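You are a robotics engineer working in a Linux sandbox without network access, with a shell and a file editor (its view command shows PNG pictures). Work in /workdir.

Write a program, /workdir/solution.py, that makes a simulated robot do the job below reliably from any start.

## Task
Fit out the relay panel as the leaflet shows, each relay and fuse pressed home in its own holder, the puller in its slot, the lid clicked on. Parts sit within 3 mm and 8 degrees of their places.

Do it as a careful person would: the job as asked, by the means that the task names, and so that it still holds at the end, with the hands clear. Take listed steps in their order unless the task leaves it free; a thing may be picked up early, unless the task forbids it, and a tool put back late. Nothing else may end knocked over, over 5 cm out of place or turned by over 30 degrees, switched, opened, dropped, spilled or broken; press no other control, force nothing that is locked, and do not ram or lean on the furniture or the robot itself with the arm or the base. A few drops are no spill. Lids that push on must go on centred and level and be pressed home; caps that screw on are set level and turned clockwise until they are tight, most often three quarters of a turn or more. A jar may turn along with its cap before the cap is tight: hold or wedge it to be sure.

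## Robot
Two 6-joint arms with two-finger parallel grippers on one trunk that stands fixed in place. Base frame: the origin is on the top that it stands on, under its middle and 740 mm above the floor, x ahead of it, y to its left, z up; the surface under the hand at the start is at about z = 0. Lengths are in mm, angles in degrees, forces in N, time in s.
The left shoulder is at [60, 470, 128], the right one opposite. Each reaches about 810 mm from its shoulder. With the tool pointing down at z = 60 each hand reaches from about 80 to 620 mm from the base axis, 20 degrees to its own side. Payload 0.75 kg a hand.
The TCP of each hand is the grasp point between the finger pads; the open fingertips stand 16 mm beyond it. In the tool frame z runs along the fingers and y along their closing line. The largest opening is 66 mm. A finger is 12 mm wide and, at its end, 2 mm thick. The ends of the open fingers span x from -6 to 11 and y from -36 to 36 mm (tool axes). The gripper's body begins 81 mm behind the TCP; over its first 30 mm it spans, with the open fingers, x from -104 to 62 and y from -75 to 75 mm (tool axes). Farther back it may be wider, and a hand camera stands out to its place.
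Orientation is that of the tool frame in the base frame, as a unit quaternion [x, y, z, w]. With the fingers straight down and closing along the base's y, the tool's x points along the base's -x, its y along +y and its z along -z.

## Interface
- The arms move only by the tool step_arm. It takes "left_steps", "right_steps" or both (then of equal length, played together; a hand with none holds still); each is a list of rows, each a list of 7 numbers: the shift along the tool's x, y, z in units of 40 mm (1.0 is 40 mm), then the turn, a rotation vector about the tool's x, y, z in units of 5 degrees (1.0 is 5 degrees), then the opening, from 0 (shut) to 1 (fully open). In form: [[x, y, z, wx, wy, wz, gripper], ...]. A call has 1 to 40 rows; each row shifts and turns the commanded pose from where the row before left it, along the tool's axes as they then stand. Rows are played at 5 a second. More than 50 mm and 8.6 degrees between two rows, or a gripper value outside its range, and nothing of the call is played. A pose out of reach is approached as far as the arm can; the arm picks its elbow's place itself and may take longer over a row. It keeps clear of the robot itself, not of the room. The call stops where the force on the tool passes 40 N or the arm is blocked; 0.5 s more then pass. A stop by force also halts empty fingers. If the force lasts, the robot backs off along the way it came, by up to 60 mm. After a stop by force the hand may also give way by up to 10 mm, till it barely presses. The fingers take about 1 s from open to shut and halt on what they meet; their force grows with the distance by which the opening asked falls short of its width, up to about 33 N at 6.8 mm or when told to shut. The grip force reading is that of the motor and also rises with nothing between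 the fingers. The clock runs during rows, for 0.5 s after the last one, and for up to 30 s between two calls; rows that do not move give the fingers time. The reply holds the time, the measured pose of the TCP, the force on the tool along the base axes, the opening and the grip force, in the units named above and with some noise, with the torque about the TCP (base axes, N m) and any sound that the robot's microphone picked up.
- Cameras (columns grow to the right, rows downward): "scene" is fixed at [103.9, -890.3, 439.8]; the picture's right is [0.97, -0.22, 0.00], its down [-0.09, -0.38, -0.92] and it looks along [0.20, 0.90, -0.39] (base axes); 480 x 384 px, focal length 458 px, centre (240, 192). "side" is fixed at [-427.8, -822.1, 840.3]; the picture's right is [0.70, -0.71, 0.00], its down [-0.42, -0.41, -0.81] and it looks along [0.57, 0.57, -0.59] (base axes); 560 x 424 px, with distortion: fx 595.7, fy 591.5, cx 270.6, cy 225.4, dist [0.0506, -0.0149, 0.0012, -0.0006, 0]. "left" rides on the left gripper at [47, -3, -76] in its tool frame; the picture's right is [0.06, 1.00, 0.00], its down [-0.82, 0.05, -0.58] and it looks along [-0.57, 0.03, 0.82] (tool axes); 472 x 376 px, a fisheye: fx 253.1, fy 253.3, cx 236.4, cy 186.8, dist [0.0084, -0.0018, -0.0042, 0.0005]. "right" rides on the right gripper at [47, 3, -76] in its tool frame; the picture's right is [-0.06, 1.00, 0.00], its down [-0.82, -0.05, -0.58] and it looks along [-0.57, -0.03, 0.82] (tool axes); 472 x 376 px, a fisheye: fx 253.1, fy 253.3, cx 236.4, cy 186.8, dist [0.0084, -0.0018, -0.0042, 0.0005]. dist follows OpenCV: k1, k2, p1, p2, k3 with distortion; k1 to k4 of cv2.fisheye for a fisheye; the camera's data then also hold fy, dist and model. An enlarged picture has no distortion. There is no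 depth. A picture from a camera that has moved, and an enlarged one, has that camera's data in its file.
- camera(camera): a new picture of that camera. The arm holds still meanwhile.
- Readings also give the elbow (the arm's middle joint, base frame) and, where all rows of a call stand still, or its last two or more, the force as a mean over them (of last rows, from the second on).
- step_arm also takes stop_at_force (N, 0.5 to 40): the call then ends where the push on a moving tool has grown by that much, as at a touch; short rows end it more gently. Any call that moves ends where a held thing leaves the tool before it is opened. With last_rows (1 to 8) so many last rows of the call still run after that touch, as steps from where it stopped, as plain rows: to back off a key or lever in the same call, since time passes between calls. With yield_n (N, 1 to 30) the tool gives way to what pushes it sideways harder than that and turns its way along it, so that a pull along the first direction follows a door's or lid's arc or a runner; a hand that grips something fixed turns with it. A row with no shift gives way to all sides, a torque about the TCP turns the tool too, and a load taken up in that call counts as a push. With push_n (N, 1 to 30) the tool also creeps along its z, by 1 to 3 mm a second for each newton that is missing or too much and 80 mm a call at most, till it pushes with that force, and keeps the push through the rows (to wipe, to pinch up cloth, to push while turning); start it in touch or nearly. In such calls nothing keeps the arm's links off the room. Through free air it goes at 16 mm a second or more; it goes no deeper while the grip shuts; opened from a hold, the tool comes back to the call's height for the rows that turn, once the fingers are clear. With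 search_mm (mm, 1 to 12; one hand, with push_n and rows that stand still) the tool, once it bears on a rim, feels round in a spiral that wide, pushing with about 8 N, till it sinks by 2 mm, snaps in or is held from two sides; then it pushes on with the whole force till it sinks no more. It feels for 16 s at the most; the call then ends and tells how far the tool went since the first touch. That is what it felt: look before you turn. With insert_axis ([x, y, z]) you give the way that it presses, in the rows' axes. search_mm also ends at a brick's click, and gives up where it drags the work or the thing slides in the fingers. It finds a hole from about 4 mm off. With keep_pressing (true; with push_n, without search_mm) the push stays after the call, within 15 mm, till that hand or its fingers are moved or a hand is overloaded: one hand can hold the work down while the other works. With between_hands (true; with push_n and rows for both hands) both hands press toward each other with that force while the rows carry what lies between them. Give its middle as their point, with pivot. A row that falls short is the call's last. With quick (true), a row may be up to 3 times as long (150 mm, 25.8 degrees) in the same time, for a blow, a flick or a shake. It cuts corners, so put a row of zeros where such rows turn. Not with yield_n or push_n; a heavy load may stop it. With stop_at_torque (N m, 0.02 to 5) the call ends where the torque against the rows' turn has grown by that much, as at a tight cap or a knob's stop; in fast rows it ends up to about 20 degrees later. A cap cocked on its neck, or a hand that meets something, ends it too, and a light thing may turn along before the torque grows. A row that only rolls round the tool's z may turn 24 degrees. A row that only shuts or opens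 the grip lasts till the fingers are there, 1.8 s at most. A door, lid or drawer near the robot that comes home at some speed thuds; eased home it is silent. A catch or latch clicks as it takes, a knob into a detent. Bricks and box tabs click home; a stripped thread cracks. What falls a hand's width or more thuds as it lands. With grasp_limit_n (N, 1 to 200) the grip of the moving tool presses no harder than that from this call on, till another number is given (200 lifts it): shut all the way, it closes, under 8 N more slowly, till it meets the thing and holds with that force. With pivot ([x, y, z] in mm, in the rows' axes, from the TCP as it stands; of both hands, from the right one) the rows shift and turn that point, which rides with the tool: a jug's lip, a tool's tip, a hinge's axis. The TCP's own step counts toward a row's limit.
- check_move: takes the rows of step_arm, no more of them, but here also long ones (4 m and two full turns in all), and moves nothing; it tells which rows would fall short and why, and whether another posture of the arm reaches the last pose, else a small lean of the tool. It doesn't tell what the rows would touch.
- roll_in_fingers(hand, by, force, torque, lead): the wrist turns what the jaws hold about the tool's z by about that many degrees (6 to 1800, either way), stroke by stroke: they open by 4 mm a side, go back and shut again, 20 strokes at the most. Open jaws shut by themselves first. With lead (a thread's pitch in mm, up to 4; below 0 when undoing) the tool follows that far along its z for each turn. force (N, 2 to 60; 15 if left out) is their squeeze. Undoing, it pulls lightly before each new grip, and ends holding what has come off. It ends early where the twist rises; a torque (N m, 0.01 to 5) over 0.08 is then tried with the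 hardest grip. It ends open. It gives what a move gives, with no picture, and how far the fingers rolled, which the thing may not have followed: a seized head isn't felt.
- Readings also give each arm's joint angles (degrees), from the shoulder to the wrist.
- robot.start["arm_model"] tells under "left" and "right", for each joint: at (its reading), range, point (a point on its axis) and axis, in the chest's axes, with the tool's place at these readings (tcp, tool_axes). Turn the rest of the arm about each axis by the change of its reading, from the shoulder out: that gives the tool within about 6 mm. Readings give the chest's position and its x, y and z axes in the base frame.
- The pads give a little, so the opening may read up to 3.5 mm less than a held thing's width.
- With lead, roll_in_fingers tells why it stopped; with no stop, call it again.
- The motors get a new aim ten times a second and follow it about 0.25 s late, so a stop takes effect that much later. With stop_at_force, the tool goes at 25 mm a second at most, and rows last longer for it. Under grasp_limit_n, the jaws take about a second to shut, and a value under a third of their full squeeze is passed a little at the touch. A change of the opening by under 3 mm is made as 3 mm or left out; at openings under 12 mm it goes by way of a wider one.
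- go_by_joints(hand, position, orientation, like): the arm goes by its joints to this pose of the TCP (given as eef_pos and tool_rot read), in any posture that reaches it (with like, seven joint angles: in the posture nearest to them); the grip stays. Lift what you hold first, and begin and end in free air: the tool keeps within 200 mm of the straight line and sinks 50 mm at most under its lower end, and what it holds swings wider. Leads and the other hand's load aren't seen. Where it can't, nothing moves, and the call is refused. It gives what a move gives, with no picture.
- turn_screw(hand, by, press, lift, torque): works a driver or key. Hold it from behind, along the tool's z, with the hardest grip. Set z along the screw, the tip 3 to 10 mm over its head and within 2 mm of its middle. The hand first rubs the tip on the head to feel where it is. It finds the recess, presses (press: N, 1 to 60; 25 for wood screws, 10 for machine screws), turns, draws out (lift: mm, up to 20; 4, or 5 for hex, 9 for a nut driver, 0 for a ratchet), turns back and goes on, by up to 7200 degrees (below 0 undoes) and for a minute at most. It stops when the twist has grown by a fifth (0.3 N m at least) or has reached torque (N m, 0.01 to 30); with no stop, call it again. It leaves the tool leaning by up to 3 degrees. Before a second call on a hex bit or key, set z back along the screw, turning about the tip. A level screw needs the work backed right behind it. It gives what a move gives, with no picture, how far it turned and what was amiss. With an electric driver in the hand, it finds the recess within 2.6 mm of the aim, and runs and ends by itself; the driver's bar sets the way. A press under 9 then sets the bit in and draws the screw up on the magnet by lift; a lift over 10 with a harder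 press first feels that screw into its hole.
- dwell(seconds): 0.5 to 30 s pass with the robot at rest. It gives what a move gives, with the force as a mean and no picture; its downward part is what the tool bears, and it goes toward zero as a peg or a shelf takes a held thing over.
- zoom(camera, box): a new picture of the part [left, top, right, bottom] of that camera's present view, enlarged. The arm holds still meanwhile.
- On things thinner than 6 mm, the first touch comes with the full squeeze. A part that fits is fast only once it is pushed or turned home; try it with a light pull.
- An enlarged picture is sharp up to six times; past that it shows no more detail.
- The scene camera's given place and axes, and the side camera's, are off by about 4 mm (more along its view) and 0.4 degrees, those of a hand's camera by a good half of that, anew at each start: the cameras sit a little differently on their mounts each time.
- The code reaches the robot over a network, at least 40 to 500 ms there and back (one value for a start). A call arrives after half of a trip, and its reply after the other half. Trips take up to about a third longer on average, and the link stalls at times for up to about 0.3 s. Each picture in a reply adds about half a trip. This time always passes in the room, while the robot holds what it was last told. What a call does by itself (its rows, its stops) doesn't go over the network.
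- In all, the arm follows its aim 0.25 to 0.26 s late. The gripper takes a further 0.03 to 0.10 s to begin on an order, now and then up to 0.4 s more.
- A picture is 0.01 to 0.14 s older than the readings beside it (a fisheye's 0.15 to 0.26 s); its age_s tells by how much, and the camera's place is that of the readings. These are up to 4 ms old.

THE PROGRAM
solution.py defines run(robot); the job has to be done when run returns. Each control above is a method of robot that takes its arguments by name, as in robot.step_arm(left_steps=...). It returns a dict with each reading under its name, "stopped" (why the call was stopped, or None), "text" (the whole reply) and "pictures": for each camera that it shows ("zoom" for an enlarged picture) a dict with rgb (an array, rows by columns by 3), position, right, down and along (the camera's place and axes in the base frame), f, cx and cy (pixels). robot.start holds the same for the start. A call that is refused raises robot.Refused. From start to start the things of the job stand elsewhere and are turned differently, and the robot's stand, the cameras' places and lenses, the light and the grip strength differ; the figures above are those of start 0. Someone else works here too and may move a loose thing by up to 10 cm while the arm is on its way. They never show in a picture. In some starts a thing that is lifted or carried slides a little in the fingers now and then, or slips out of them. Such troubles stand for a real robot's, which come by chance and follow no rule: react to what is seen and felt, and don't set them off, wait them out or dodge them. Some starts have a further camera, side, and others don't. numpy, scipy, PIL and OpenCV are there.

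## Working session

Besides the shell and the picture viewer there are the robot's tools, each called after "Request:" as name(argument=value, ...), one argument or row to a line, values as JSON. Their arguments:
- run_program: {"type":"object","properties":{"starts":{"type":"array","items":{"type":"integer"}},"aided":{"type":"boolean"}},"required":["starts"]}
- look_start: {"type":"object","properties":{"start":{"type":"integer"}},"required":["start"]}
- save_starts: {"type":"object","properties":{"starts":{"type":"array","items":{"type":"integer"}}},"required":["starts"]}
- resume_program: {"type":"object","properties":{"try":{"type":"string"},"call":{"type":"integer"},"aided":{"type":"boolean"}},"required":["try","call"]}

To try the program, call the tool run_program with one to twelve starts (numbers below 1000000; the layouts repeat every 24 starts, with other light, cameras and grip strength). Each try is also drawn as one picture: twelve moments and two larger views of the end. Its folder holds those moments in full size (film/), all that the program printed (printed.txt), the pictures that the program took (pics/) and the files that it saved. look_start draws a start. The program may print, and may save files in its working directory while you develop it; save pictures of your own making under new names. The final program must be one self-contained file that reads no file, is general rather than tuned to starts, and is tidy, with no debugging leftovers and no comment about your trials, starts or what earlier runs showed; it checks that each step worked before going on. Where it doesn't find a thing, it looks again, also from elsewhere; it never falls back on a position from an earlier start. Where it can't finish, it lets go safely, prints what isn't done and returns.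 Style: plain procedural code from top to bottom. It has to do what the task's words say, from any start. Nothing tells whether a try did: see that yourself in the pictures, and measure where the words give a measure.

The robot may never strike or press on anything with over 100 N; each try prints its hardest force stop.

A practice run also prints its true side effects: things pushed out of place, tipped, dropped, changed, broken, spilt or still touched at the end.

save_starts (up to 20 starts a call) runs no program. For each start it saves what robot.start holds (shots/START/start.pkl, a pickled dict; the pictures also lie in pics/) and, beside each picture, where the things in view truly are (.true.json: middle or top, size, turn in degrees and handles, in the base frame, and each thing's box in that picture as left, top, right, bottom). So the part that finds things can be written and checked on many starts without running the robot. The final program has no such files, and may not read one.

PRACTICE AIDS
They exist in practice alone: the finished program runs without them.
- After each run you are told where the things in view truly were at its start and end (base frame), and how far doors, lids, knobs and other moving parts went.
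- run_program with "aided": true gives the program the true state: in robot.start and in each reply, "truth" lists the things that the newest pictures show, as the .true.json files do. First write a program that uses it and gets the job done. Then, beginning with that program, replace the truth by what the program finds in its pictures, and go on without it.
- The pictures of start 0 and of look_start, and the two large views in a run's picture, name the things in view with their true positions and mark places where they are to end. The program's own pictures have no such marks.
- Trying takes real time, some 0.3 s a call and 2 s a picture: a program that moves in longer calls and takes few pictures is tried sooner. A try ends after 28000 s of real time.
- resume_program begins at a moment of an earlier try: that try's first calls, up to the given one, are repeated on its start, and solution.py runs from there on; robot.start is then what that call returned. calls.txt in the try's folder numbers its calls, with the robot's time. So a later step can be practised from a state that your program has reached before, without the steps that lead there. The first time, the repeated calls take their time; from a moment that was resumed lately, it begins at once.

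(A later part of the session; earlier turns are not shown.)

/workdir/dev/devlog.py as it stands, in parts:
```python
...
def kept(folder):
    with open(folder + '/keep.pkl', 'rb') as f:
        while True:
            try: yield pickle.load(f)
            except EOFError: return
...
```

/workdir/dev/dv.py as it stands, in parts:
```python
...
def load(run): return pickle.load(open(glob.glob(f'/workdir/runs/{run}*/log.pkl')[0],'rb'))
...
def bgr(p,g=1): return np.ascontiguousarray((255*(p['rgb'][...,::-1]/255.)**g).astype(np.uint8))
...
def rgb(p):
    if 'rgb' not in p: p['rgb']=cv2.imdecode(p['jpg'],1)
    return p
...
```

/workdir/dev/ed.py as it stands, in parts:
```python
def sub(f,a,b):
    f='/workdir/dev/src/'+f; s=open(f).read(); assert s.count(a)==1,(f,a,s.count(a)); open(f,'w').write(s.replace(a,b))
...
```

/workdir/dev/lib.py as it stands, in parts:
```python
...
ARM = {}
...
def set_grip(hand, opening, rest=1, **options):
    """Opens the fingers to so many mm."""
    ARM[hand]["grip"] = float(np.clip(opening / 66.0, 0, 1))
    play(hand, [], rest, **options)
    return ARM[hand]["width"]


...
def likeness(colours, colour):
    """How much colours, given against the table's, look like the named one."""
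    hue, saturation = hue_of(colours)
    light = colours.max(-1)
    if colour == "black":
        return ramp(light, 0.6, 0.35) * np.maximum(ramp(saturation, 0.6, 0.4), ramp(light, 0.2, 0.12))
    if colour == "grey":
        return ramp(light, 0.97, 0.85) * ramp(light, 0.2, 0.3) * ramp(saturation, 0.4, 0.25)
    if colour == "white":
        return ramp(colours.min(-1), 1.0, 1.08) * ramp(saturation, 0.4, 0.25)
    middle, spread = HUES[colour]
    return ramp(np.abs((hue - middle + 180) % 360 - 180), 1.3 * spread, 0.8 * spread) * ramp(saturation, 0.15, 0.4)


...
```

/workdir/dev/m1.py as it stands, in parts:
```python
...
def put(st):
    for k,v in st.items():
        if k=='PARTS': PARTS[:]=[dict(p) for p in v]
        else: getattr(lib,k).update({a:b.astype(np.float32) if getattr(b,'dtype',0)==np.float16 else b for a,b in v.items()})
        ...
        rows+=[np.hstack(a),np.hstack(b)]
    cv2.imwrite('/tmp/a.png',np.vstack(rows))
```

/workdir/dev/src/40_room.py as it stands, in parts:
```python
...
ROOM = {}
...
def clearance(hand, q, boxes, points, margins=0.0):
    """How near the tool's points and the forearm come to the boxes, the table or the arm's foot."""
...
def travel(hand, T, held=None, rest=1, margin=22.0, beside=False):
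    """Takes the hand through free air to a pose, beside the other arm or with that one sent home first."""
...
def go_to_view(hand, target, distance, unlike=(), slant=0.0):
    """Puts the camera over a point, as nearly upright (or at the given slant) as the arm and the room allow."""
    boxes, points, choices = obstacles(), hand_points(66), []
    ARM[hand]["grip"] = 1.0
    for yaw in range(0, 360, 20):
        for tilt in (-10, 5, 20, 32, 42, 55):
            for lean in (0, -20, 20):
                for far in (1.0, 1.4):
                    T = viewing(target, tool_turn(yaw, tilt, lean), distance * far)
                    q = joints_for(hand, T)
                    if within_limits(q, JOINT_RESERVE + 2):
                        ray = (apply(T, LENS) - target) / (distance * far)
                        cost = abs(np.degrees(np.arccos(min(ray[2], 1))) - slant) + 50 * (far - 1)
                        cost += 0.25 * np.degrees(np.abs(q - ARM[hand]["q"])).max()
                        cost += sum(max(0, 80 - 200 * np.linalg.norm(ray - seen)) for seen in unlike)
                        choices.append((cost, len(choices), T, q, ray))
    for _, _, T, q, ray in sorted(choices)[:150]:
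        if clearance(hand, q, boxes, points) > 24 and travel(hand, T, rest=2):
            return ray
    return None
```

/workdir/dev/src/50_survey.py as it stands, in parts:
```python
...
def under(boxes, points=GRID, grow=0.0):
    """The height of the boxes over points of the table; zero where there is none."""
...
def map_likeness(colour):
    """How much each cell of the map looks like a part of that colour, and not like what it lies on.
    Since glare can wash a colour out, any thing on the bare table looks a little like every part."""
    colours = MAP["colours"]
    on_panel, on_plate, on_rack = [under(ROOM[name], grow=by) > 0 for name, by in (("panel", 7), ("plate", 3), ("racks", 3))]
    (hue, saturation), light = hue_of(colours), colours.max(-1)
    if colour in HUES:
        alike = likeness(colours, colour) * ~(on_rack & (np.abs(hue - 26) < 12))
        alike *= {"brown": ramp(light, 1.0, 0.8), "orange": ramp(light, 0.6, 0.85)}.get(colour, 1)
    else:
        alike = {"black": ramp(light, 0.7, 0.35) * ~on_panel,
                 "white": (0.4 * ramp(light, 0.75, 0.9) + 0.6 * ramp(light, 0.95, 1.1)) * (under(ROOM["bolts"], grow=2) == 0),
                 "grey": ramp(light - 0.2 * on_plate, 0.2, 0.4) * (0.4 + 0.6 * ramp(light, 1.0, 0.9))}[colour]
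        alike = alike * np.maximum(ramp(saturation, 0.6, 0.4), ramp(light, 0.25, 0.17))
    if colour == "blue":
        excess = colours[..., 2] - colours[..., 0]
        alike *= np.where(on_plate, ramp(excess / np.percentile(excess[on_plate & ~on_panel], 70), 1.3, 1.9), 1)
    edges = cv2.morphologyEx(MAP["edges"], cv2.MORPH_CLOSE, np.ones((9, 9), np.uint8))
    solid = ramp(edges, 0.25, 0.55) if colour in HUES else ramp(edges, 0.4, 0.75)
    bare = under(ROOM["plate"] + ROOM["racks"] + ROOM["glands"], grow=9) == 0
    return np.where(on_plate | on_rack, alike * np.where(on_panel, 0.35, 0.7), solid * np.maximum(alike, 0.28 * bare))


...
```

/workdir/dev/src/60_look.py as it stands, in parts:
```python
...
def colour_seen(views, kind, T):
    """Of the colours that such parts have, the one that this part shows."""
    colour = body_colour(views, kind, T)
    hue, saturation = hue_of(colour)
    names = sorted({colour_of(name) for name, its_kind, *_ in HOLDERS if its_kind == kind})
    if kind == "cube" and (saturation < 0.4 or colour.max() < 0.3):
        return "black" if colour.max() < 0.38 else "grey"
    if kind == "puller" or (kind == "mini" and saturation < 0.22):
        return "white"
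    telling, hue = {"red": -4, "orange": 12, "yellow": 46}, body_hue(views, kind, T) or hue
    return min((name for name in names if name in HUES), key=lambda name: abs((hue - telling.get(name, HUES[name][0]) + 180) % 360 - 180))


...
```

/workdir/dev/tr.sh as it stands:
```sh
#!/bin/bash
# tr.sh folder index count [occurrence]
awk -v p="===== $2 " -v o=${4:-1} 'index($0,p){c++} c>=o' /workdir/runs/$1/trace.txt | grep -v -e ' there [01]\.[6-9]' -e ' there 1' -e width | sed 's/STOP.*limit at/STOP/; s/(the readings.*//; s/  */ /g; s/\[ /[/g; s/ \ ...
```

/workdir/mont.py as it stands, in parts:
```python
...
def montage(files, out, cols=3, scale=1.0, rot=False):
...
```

```bash
cd /workdir/dev; python3 - <<'EOF'
import pickle
R=pickle.load(open('/tmp/cols.pkl','rb'))
print([(r[2][1:],r[3],round(r[8],2)) for r in R if r[8]<.9])
print(sorted(round(r[7],2) for r in R if r[1]=='black')[-5:],sorted(round(r[7],2) for r in R if r[1]=='grey')[:5])
EOF
./tr.sh 037_start18 10 30; ./tr.sh 037_start41 9 30
```

```text
[('33_start1', 165, 0.85), ('33_start6', 99, 0.54), ('33_start6', 105, 0.62), ('33_start6', 116, 0.74), ('33_start6', 129, 0.59), ('33_start6', 142, 0.66), ('33_start6', 157, 0.72), ('33_start6', 170, 0.56), ('33_start6', 181, 0.74), ('33_start6', 193, 0.75), ('33_start6', 206, 0.54), ('33_start6', 217, 0.75), ('33_start6', 2488, 0.62), ('37_start18', 1110, 0.87), ('37_start34', 1873, 0.83)]
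[0.26, 0.28, 0.34, 0.37, 0.38] [0.45, 0.51, 0.52, 0.55, 0.57]
1009 ===== 10 small red fuse
1014 see mini red 1.30 0.23 [327.8 293. 2.2]
1014 ===== 11 small blue fuse
1019 see mini blue 1.32 0.31 [120.1 -40.2 3.2]
1019 move right 5.03 1.17 30 [474. -336. 2.5]
1028 take right True [0.3 0.1 0.8] 29.10
1043 see mini blue 1.32 0.24 [475.1 -336.3 2.4]
1043 direct right 1.31 52
1057 take right True [0.5 -0.1 1.5] 29.10
1064 inspect True 0.83 [0.1 0.3 0.3 -0.2 0.1 -0.] [-0.4 0.3 -0.1]
1069 hover 4 [0.1 0.2 9.3] [-0. -0.3 -0.1]
1078 SOUND heard: snap
1078 work [0.5, -0.3, -0.1, 4.8] [0.3, -0.1, 1.1, 6.8] [0.7, -0.3, 2.6, 8.4] [0.6, -0.0, 3.0, 12.4] [0.7, 0.1, 5.5, 14.2]
1083 ===== 12 small yellow fuse
1088 see mini yellow 1.08 0.32 [60.9 224.7 2.]
1088 move left 4.44 0.87 30 [306. 432. 2.5]
1097 take left True [-0.9 0.7 0.6] 29.10
1110 see mini yellow 1.02 0.13 [305.7 431.4 0.9]
1110 direct left 1.35 52
1119 take left True [-0.1 -0.3 0.4] 29.10
1127 inspect True 1.01 [-0.3 -0.9 0.1 -0.8 0. 0.] [0.1 -0.3 -0.]
1138 hover 10 [0.3 0.3 8.9] [-0.2 -0.4 -0.1]
1148 SOUND heard: snap
1148 work [0.3, -0.3, -0.8, 4.2] [0.6, -0.4, 0.4, 4.1] [0.5, -0.5, 1.5, 8.3] [0.3, -0.6, 3.0, 10.5] [0.4, -0.3, 3.6, 14.3] [-0.0, 0.6, 6.1, 16.1]
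1153 ===== 13 small red fuse
1157 see mini red 1.22 0.28 [327.4 292.8 2.3]
1157 ===== 14 small green fuse
1161 see mini green 1.27 0.25 [198.9 255.8 2.1]
1163 move left 3.91 0.68 0 [342. 432. 2.5]
1172 take left True [0.5 0.2 0.7] 29.10
874 ===== 9 small orange fuse
879 see mini orange 1.34 0.39 [-2.5 104.9 1.6]
885 drag left [45. 0. 0.] [-3.3 0.9 -4.2]
890 see cube grey 0.19 0.02 [26.5 108.5 20.5]
892 see cube grey 0.21 0.02 [29.8 114.2 18.8]
896 see mini orange 1.39 0.32 [-4.4 108.6 1.8]
902 drag left [42.3 -15.4 0.] [-5.6 1.6 -4.6]
907 see cube grey 0.18 0.01 [24.1 90.9 22.2]
909 see cube grey 0.20 0.00 [20.1 103. 11.5]
913 see mini orange 1.40 0.33 [-6.1 110. 1.3]
920 drag left [45. 0. 0.] [-0.6 -0.6 -4.6]
925 see cube grey 0.18 0.01 [16.4 110.7 -13.3]
927 see mini white 0.34 0.04 [10.7 114.9 13.7]
931 see mini orange 1.35 0.34 [-7.6 111.7 2.2]
937 drag left [45. 0. 0.] [0.8 0.6 -4.]
942 see cube grey 0.17 0.00 [16.1 111.6 -11.6]
944 see mini white 0.32 0.01 [9.4 115.9 13.8]
948 see mini orange 1.34 0.32 [-8.8 112.7 1.4]
954 drag left [42.3 -15.4 0.] [-2.4 0.9 -4.6]
959 see cube grey 0.17 0.01 [8.7 105.5 -6.]
961 see cube grey 0.25 0.04 [6.5 104.3 -13.4]
965 see mini orange 1.33 0.29 [-9.9 114. 3.2]
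971 drag left [42.3 -15.4 0.] [-2. 0.5 -4.4]
976 see cube grey 0.14 0.00 [16.9 104.1 15.]
978 see cube grey 0.23 0.02 [4.7 106.1 -13.3]
982 see mini orange 1.37 0.29 [-13. 115.8 0.2]
988 drag left [42.3 -15.4 0.] [-0.9 1.1 -4.6]
993 see cube grey 0.15 0.00 [14.6 105.8 14.8]
995 see cube grey 0.20 0.02 [4. 108.7 -12.7]
999 see mini orange 1.34 0.26 [-14.6 117.6 1.1]
```

```bash
cd /workdir/dev; grep -a -c ' drag ' ../runs/0[23]*/trace.txt | grep -v ':0'; for r in $(grep -a -l ' drag ' ../runs/03*/trace.txt | grep -v start41); do echo $r; grep -a -B1 -A3 ' drag ' $r | cut -c1-110 | head -14; done; ./tr.sh 036_start17 9 12; ./tr.sh 037_start28 10 40
```

```text
../runs/026_start0/trace.txt:3
../runs/026_start7/trace.txt:2
../runs/033_start0/trace.txt:1
../runs/033_start1/trace.txt:1
../runs/033_start10/trace.txt:2
../runs/033_start11/trace.txt:1
../runs/033_start7/trace.txt:2
../runs/033_start8/trace.txt:2
../runs/036_start13/trace.txt:1
../runs/036_start15/trace.txt:1
../runs/036_start32/trace.txt:2
../runs/037_start20/trace.txt:4
../runs/037_start28/trace.txt:1
../runs/037_start41/trace.txt:20
../runs/037_start56/trace.txt:2
../runs/033_start0/trace.txt
655/985 see maxi orange 1.35 0.33 [ 164.5 -376.3    4.2]
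679/1000 drag right [ 7.8 44.3  0. ] [-0.5 -5.9 -0.5]
684/1007 see maxi orange 1.39 0.35 [ 172.  -336.9    3.9]
691/1007 move right 8.09 0.34 15 [ 272.  -229.3   21.4]
693/1013 there 1.01 [0.2 0.2 0.1]
../runs/033_start1/trace.txt
1276/2261 see mini red 0.97 0.06 [259.9 139.3  41.5]
1282/2280 drag left [-45.   0.   0.] [ 1.3  0.6 -4.5]
1287/2288 see maxi blue 0.35 0.03 [235.1 140.8   0.4]
1289/2294 see mini blue 0.57 0.07 [228.8 128.8   2.7]
1293/2304 see mini orange 0.62 0.01 [261.  159.4  39.2]
../runs/033_start10/trace.txt
71/170 see cube black 1.41 0.20 [  66.8 -313.5   12.5]
80/183 drag right [-22.5  39.    0. ] [-1.4 -0.  -0.2]
85/189 see cube black 1.26 0.23 [  42.1 -275.    12.8]
96/204 drag right [ 7.8 44.3  0. ] [-3.   0.4 -0.3]
101/211 see cube black 1.33 0.24 [  46.6 -230.5   13.1]
104/211 move right 6.31 3.94 30 [ 402. -228.   14.]
106/217 there 1.22 [ 0.1  0.2 -0.6]
../runs/033_start11/trace.txt
1323/2033 see mini yellow 1.22 0.37 [389.9  21.8   1.8]
1329/2045 drag left [22.5 39.   0. ] [-1.8 -4.1 -0.6]
1334/2052 see mini yellow 1.23 0.35 [408.6  51.7   1.3]
1334/2052 move left 3.67 0.27 0 [378.  372.    2.5]
1337/2065 there 1.12 [-0.1 -0.3 -0. ]
../runs/033_start7/trace.txt
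342/607 see micro brown 1.44 0.37 [  62.8 -312.2    8.8]
353/621 drag right [-7.8 44.3  0. ] [-2.7 -7.2 -0.7]
358/629 see micro brown 1.37 0.28 [  51.5 -274.9    7.7]
367/629 move right 2.94 0.85 30 [ 402.  -348.     7.8]
369/639 there 1.32 [ 0.4  0.2 -0.2]
--
1528/2279 see mini purple 1.13 0.23 [ 262.2 -184.9   36.6]
1534/2292 drag right [ -7.8 -44.3   0. ] [ 0.7  0.2 -5.4]
1539/2299 see mini purple 1.19 0.27 [ 249.3 -218.5    8.2]
1539/2299 move right 8.90 6.31 15 [ 414.  -324.     2.5]
1541/2304 there 1.10 [ 0.3  0.2 -0. ]
../runs/033_start8/trace.txt
71/169 see cube black 1.40 0.19 [  79.9 -307.7   12.4]
82/183 drag right [42.3 15.4  0. ] [-6.2  1.2 -0.8]
87/189 see cube black 1.35 0.15 [ 116.5 -291.5   12.2]
87/189 direct right 1.19 46
89/198 there 1.26 [-0.8 -0.1 -0.3]
--
1498/1827 see mini blue 1.08 0.20 [ 381.3 -116.8    0. ]
1503/1839 drag right [ 34.5 -28.9   0. ] [-8.   8.4  1.9]
1508/1847 see mini blue 1.36 0.27 [ 410.1 -134.3    1.8]
1508/1847 direct right 2.00 46
1510/1854 there 1.25 [-0.6 -0.1  0.1]
../runs/036_start13/trace.txt
1434/2130 see mini blue 1.25 0.32 [ 49.  333.7   4.2]
1442/2148 drag left [ 42.3 -15.4   0. ] [-8.6  4.  -0. ]
1447/2155 see mini blue 1.18 0.24 [ 83.3 322.2   2.5]
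1447/2155 move left 9.24 4.89 42 [ 90.  192.    2.5]
1449/2161 there 1.27 [ 0.2 -0.3 -0.1]
../runs/036_start15/trace.txt
117/271 see cube black 1.40 0.22 [ 20.6 -82.7  12.6]
123/283 drag right [ 34.5 -28.9   0. ] [-2.5  2.2  0.4]
128/290 see cube black 1.27 0.19 [  53.3 -108.5   12.9]
128/290 move right 4.86 2.29 42 [ 450. -372.   14.]
130/304 there 1.41 [-0.8 -0.9  0.3]
../runs/036_start32/trace.txt
1240/1804 see mini red 1.42 0.28 [177.1 425.1   2.3]
1253/1821 drag left [ 22.5 -39.    0. ] [-6.7  2.  -0.6]
1258/1829 see mini red 1.40 0.30 [194.4 387.8   2.9]
1260/1832 move left 4.22 0.71 30 [354.  360.    2.5]
1262/1836 there 1.27 [ 0.  -0.1  0.1]
--
1518/2186 see mini blue 1.01 0.15 [ 381.1 -116.8    3.1]
1525/2200 drag right [ 34.5 -28.9   0. ] [-3.1  4.8 -0.8]
1530/2209 see mini blue 1.33 0.30 [ 413.  -140.4    2.7]
1530/2209 direct right 2.20 46
1532/2215 there 1.18 [-0.5  0.1  0.2]
../runs/037_start20/trace.txt
1755/2574 see micro blue 1.27 0.20 [ 463.  -468.6    9.6]
1760/2586 drag right [-34.5  28.9   0. ] [ 4.6 -3.6  1.5]
1765/2593 see micro blue 1.39 0.31 [ 433.6 -441.     9.5]
1765/2593 direct right 0.57 52
1767/2598 there 1.13 [ 0.4 -0.6  1.1]
--
2585/3500 see micro blue 1.36 0.25 [ 449.6 -394.7   10.2]
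2592/3514 drag right [-45.   0.   0.] [ 5.9 -1.   1.2]
2599/3523 see micro blue 1.32 0.22 [ 410.4 -396.4    9.8]
2599/3523 direct right 1.28 57
2602/3530 there 1.07 [0.4 0.4 1.2]
--
2992/3995 see maxi blue 1.16 0.18 [376.9 -52.    9.5]
2996/4007 drag right [-22.5 -39.    0. ] [ 0.8 -0.2 -4.9]
../runs/037_start28/trace.txt
1190/1796 see mini red 1.23 0.23 [365.8 417.8   5.9]
1197/1814 drag left [-22.5 -39.    0. ] [6.4 1.9 1.1]
1202/1822 see micro brown 0.02 0.01 [358.5 374.2   7.8]
1204/1827 see mini orange 0.04 0.00 [356.6 395.8  21. ]
1208/1837 see cube black 0.11 0.00 [356.6 412.5  14.1]
../runs/037_start56/trace.txt
1244/1920 see mini red 1.42 0.27 [176.5 425.2   3. ]
1258/1940 drag left [ 22.5 -39.    0. ] [-4.9  4.8 -0.1]
1263/1948 see mini red 1.37 0.33 [194.2 390.    4.3]
1265/1951 move left 3.75 0.70 30 [378.  396.    2.5]
1267/1956 there 1.27 [ 0.1 -0.1  0. ]
--
1565/2371 see mini blue 1.03 0.19 [ 381.4 -117.     0.9]
1571/2385 drag right [ 34.5 -28.9   0. ] [-3.2  7.7 -0.2]
1576/2394 see mini blue 1.29 0.24 [ 411.8 -138.     2.7]
1576/2394 direct right 1.97 46
1578/2400 there 1.20 [-0.4  0.1  0.3]
885 ===== 9 small orange fuse
890 see mini orange 1.17 0.25 [-2.4 104.8 0.9]
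890 ===== 10 small red fuse
894 see mini red 1.20 0.14 [15.1 277.5 3.2]
901 move left 5.98 1.78 30 [354. 288. 2.5]
912 take left True [-0.2 0.3 0.3] 29.10
930 see mini red 1.39 0.33 [354.6 287.9 2.3]
930 direct left 1.47 52
941 take left True [0.7 -0.2 0.6] 29.10
948 inspect True 0.87 [-0.4 -0. 0.1 -0.5 0.1 -0.] [0.3 -0.3 -0.]
961 hover 12 [-0.2 0.5 7.5] [0. -0.9 0.1]
969 work [-0.3, 0.1, -0.9, 5.0] [-0.1, -0.0, 1.0, 5.0] [-0.2, -0.1, 1.7, 8.1] [-0.4, 0.5, 3.3, 8.0] [-0.3, 0.3, 3.7, 12.4] [-0.0, 1.3, 5.4, 14.1]
864 ===== 10 small red fuse
868 see mini red 1.29 0.32 [73. 165.7 2.8]
868 move left 7.62 4.01 30 [366. 444. 2.5]
877 take left True [-0.5 0.8 0.8] 28.90
880 STOP left_steps stopped in row 35 (left hand): the held thing left the tool; the commanded pose is now the measured one clock: 1328.7 left_eef_pos
880 LOST small red fuse
880 SURVEY
919 see mini red 1.37 0.26 [334.6 282.6 2.]
919 move left 3.51 0.17 0 [342. 480. 2.5]
927 take left True [-0. -0.2 0.9] 29.10
944 see mini red 1.29 0.29 [341.4 480. 2.]
944 direct left 1.42 52
956 take left True [-0.1 1.7 1.1] 29.10
963 inspect True 0.89 [-0.1 -0.2 0.5 -3.2 0. -0.2] [0.1 0.2 -0.2]
973 hover 9 [-0.3 0.3 8.7] [-0.1 -0.4 -0.]
989 work [-0.5, -1.2, 0.3, 4.9] [-0.7, -0.8, 1.2, 7.2] [-0.6, -0.6, 1.4, 9.6] [-0.6, 0.7, 3.6, 10.9] [-0.2, 2.2, 5.6, 14.9]
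993 inspect True 0.83 [0.1 -2.6 0.2 -18.2 -0.1 0.1] [0. -0.2 0.2]
993 stands [-0.1 -0.8 1.5 -16.2 -0.6 0.]
996 inspect True 1.03 [-0.4 0.8 1. 10.7 0.1 -0.1] [0.2 -0. -0.1]
1012 hover 14 [0.1 -0.3 8.5] [-0.2 -0.7 -0.1]
1021 SOUND heard: snap
1021 work [0.6, -0.6, -0.7, 4.1] [0.8, -0.2, 0.4, 4.1] [0.1, -0.2, 1.4, 7.4] [-0.6, -0.2, 2.8, 11.1] [-0.7, -0.0, 3.6, 12.8] [-0.4, 1.6, 7.3, 14.7]
1026 ===== 11 small blue fuse
1030 see mini blue 1.21 0.20 [181.2 377.6 2.3]
1030 direct left 2.04 52
1032 there 0.00 [0. 0. 0.]
1036 see mini blue 1.20 0.20 [180.6 377. 1.4]
1036 direct left 2.03 52
1038 there 0.00 [0. 0. -0.]
1052 take left True [0.3 -0. 0.9] 29.10
1059 inspect True 0.89 [-0.3 -0.4 0.9 -1.3 0. -0.1] [0.1 -0.1 -0.3]
1066 hover 6 [-0.1 -0.3 8.8] [-0.2 -0.5 -0.1]
1077 work [0.4, -0.3, -0.5, 4.2] [0.2, -0.3, 0.6, 4.7] [-0.2, -0.4, 1.9, 9.1] [-0.3, -0.3, 3.5, 11.4] [-0.8, 0.5, 4.2, 13.5]
1081 inspect True 0.82 [0.3 -0.8 -0.3 -5.2 -0. -0.1] [0.2 -0.3 0.1]
1081 stands [-0.3 -0.3 2.4 -4.5 -0.2 -0.6]
1094 SOUND heard: snap
1094 press left 0 [3.1 0.3] [-0.2 0.8 0.3] [2.2 -4.4 16.9] ['snap']
1095 ===== 12 small yellow fuse
1099 see maxi orange 0.44 0.04 [301.7 155.5 3.7]
1101 see cube yellow 0.59 0.02 [296.6 157.2 5.4]
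```

```bash
cd /workdir/dev; python3 - <<'EOF'
from ed import *
sub('60_look.py','kind == "mini" and saturation < 0.22','kind == "mini" and saturation < 0.45')
sub('50_survey.py','''    return np.where(on_plate | on_rack, alike * np.where(on_panel, 0.35, 0.7), solid * np.maximum(alike, 0.28 * bare))''','''    if colour == "white":
        solid *= np.where(under(ROOM["plate"] + ROOM["racks"], grow=16) > 0, 0.4, 1)
    return np.where(on_plate | on_rack, alike * np.where(on_panel, 0.35, 0.7), solid * np.maximum(alike, 0.28 * bare))''')
sub('40_room.py','''        if clearance(hand, q, boxes, points) > 24 and travel(hand, T, rest=2):
            return ray
''','''        if clearance(hand, q, boxes, points) > 24 and travel(hand, T, rest=2):
            if ARM[hand]["width"] < 55:
                set_grip(hand, 66, rest=4)
            return ray
''')
EOF
python3 build.py devlog.py; ./tr.sh 037_start28 13 24; cat > q7.py <<'EOF'
from m1 import *
ims=[]
for a in sys.argv[1:]:
    run,lo,hi=a.split(':'); lo,hi=int(lo),int(hi)
    for k in kept(run):
        if k['name'] in('mark','map'): put(k['st'])
        if lo<=k['n']<=hi and k['name'] in('look','there','inspect'):
            for p in k.get('pics') or [k['pic']]:
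                im=cv2.resize(bgr(rgb(p)),(250,250),interpolation=cv2.INTER_AREA); cv2.putText(im,f"{run[9:]} {k['n']} {k['name']}",(3,14),0,.5,(0,0,255)); ims.append(im)
print(len(ims)); montage(ims,'/tmp/a.png',6)
EOF
python3 q7.py 037_start28:1030:1032 037_start28:1185:1210 037_start18:1014:1014 037_start41:879:879
```

```text
1184 ===== 13 small red fuse
1188 see mini red 0.55 0.01 [369.1 417.7 2.5]
1190 see mini red 1.23 0.23 [365.8 417.8 5.9]
1197 drag left [-22.5 -39. 0.] [6.4 1.9 1.1]
1202 see micro brown 0.02 0.01 [358.5 374.2 7.8]
1204 see mini orange 0.04 0.00 [356.6 395.8 21.]
1208 see cube black 0.11 0.00 [356.6 412.5 14.1]
1210 see cube black 0.02 0.00 [377.8 398.5 13.5]
1214 see mini blue 0.54 0.26 [351.6 160.6 1.8]
1216 see mini blue 0.82 0.10 [349.4 157.9 -0.2]
1220 see mini green 0.27 0.05 [391.1 85.5 2.5]
1222 see mini green 0.64 0.04 [394. 81.5 6.5]
1226 see mini white 0.62 0.23 [163.3 77. 2.1]
1228 see mini white 0.63 0.09 [163.1 76.8 0.4]
1232 see cube black 0.07 0.00 [226.2 122.6 15.5]
1234 see cube black 0.64 0.09 [248.6 109.3 16.6]
1234 SURVEY
1272 see cube black 0.03 0.02 [213.8 370.9 10.7]
1274 see mini orange 0.19 0.00 [209.5 393.2 24.3]
1278 see cube black 0.02 0.02 [589.6 274.3 14.]
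1280 see cube black 0.06 0.01 [586.3 276.8 13.9]
1284 see maxi orange 0.02 0.02 [633.2 295.5 4.4]
1286 see micro brown 0.02 0.01 [631.6 284. 7.7]
1290 see mini green 0.99 0.11 [395. 83.2 -0.]
16
```

View /tmp/a.png

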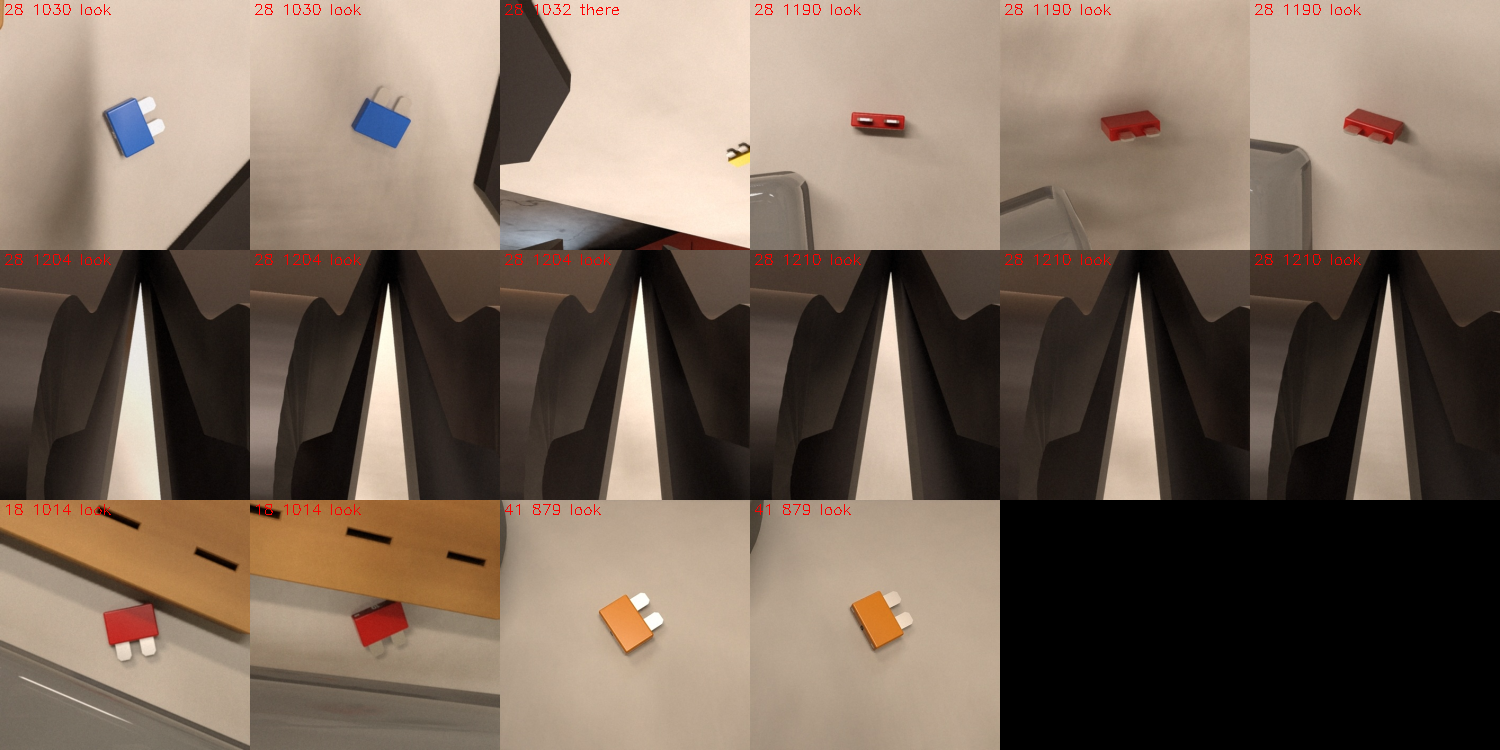

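```bash
cd /workdir/dev; python3 - <<'EOF'
import pickle,numpy as np
L=pickle.load(open('/workdir/runs/037_start28/log.pkl','rb'))['log']
for e in L:
    if 1190<=e['n']<=1240 and e['name']=='step_arm':
        k=[x for x in e['kw'] if 'steps' in x][0]; r=e['r']; h=k.split('_')[0]
        print(e['n'],k[0],len(e['kw'][k]),round(e['kw'][k][-1][6],2),r[h+'_grip_width'],r[h+'_gripper_force'],r[h+'_eef_pos'],r[h+'_contact_force'],r['stopped'],[l[:120] for l in r['text'].split('\n') if not l.startswith(('left','right','clock','chest'))][:3])
EOF
```

```text
1191 l 7 0.0 0.0 20.2 [367.4, 421.0, 60.9] [0.2, -0.5, 1.2] None ['hardest press of base, trunk or arm so far: 41 N', 'stops so far: 1']
1192 l 4 0.0 0.0 20.3 [366.9, 420.6, 38.7] [1.2, 1.5, 2.0] None ['hardest press of base, trunk or arm so far: 41 N', 'stops so far: 1']
1193 l 1 0.0 0.0 19.9 [367.1, 420.7, 35.0] [-0.1, 0.2, 1.1] None ['hardest press of base, trunk or arm so far: 41 N', 'stops so far: 1']
1194 l 1 0.0 0.0 20.1 [367.0, 420.8, 32.0] [1.1, 0.8, 1.3] None ['hardest press of base, trunk or arm so far: 41 N', 'stops so far: 1']
1195 l 1 0.0 0.0 19.9 [366.8, 420.6, 31.5] [0.5, 0.5, 2.1] None ['hardest press of base, trunk or arm so far: 41 N', 'stops so far: 1']
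1196 l 1 0.0 0.0 20.0 [366.5, 420.5, 30.4] [0.3, 0.5, 0.9] None ['hardest press of base, trunk or arm so far: 41 N', 'stops so far: 1']
1197 l 21 0.0 0.0 20.2 [350.9, 383.5, 29.8] [3.2, 3.1, 7.6] None ['hardest press of base, trunk or arm so far: 41 N', 'stops so far: 1']
1198 l 5 0.0 0.0 20.3 [344.3, 381.9, 53.6] [-0.9, -0.4, -2.8] None ['hardest press of base, trunk or arm so far: 41 N', 'stops so far: 1']
1199 l 15 1.0 0.0 0.0 [337.6, 376.5, 123.9] [-3.0, -0.4, 0.1] None ['hardest press of base, trunk or arm so far: 41 N', 'stops so far: 1']
1201 l 8 1.0 0.0 0.1 [283.3, 370.4, 105.3] [3.3, -0.3, -0.6] None ['hardest press of base, trunk or arm so far: 41 N', 'stops so far: 1']
1203 l 10 1.0 0.0 0.1 [319.6, 332.7, 106.3] [-4.2, 3.0, -0.1] None ['hardest press of base, trunk or arm so far: 41 N', 'stops so far: 1']
1205 l 8 1.0 0.0 0.1 [352.3, 412.3, 121.7] [-3.3, -0.7, -0.3] None ['hardest press of base, trunk or arm so far: 41 N', 'stops so far: 1']
1207 l 8 1.0 0.0 0.1 [337.8, 363.2, 104.3] [2.6, -0.7, -1.1] None ['hardest press of base, trunk or arm so far: 41 N', 'stops so far: 1']
1209 l 10 1.0 0.0 0.1 [301.8, 402.3, 102.9] [4.5, -0.6, -0.2] None ['hardest press of base, trunk or arm so far: 41 N', 'stops so far: 1']
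1211 l 11 1.0 0.0 0.1 [339.9, 151.0, 119.5] [-4.2, 3.8, -0.1] None ['hardest press of base, trunk or arm so far: 41 N', 'stops so far: 1']
1213 l 8 1.0 0.0 0.0 [285.5, 164.5, 101.8] [3.6, -2.2, -0.9] None ['hardest press of base, trunk or arm so far: 41 N', 'stops so far: 1']
1215 l 10 1.0 0.0 0.0 [306.3, 115.1, 103.0] [-5.1, 6.5, -1.3] None ['hardest press of base, trunk or arm so far: 41 N', 'stops so far: 1']
1217 l 12 1.0 0.0 0.1 [383.4, 77.5, 117.9] [-1.5, -0.4, 0.8] None ['hardest press of base, trunk or arm so far: 41 N', 'stops so far: 1']
1219 l 8 1.0 0.0 0.1 [330.5, 90.4, 101.7] [4.2, -2.6, -0.6] None ['hardest press of base, trunk or arm so far: 41 N', 'stops so far: 1']
1221 l 7 1.0 0.0 0.0 [352.6, 51.0, 106.8] [-2.7, 3.2, -0.9] None ['hardest press of base, trunk or arm so far: 41 N', 'stops so far: 1']
1223 l 11 1.0 0.0 0.1 [149.8, 78.1, 123.8] [2.7, -3.6, -0.6] None ['hardest press of base, trunk or arm so far: 41 N', 'stops so far: 1']
1225 l 8 1.0 0.0 0.0 [117.8, 121.2, 103.7] [2.6, -4.6, -0.9] None ['hardest press of base, trunk or arm so far: 41 N', 'stops so far: 1']
1227 l 13 1.0 0.2 0.0 [181.8, 138.2, 104.6] [-3.4, 3.2, -0.8] None ['hardest press of base, trunk or arm so far: 41 N', 'stops so far: 1']
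1229 l 8 1.0 0.2 0.1 [242.0, 143.3, 124.0] [-1.5, 6.4, -0.9] None ['hardest press of base, trunk or arm so far: 41 N', 'stops so far: 1']
1231 l 8 1.0 0.2 0.0 [260.2, 193.3, 105.3] [2.4, -3.4, -0.5] None ['hardest press of base, trunk or arm so far: 41 N', 'stops so far: 1']
1233 l 13 1.0 0.2 0.0 [306.6, 148.4, 105.1] [-2.3, 4.5, 0.7] None ['hardest press of base, trunk or arm so far: 41 N', 'stops so far: 1']
1235 l 22 1.0 0.2 0.0 [286.9, 454.0, 252.1] [2.8, -0.9, 0.8] None ['hardest press of base, trunk or arm so far: 41 N', 'stops so far: 1']
1236 r 17 1.0 65.6 0.1 [280.5, -23.5, 222.8] [-6.2, -7.4, -3.0] None ['hardest press of base, trunk or arm so far: 41 N', 'stops so far: 1']
1238 r 7 1.0 65.6 0.0 [168.8, -11.6, 224.9] [2.1, 5.4, 0.5] None ['hardest press of base, trunk or arm so far: 41 N', 'stops so far: 1']
1240 r 7 1.0 65.6 0.0 [104.5, -107.3, 222.1] [2.5, 5.6, 1.7] None ['hardest press of base, trunk or arm so far: 41 N', 'stops so far: 1']
```

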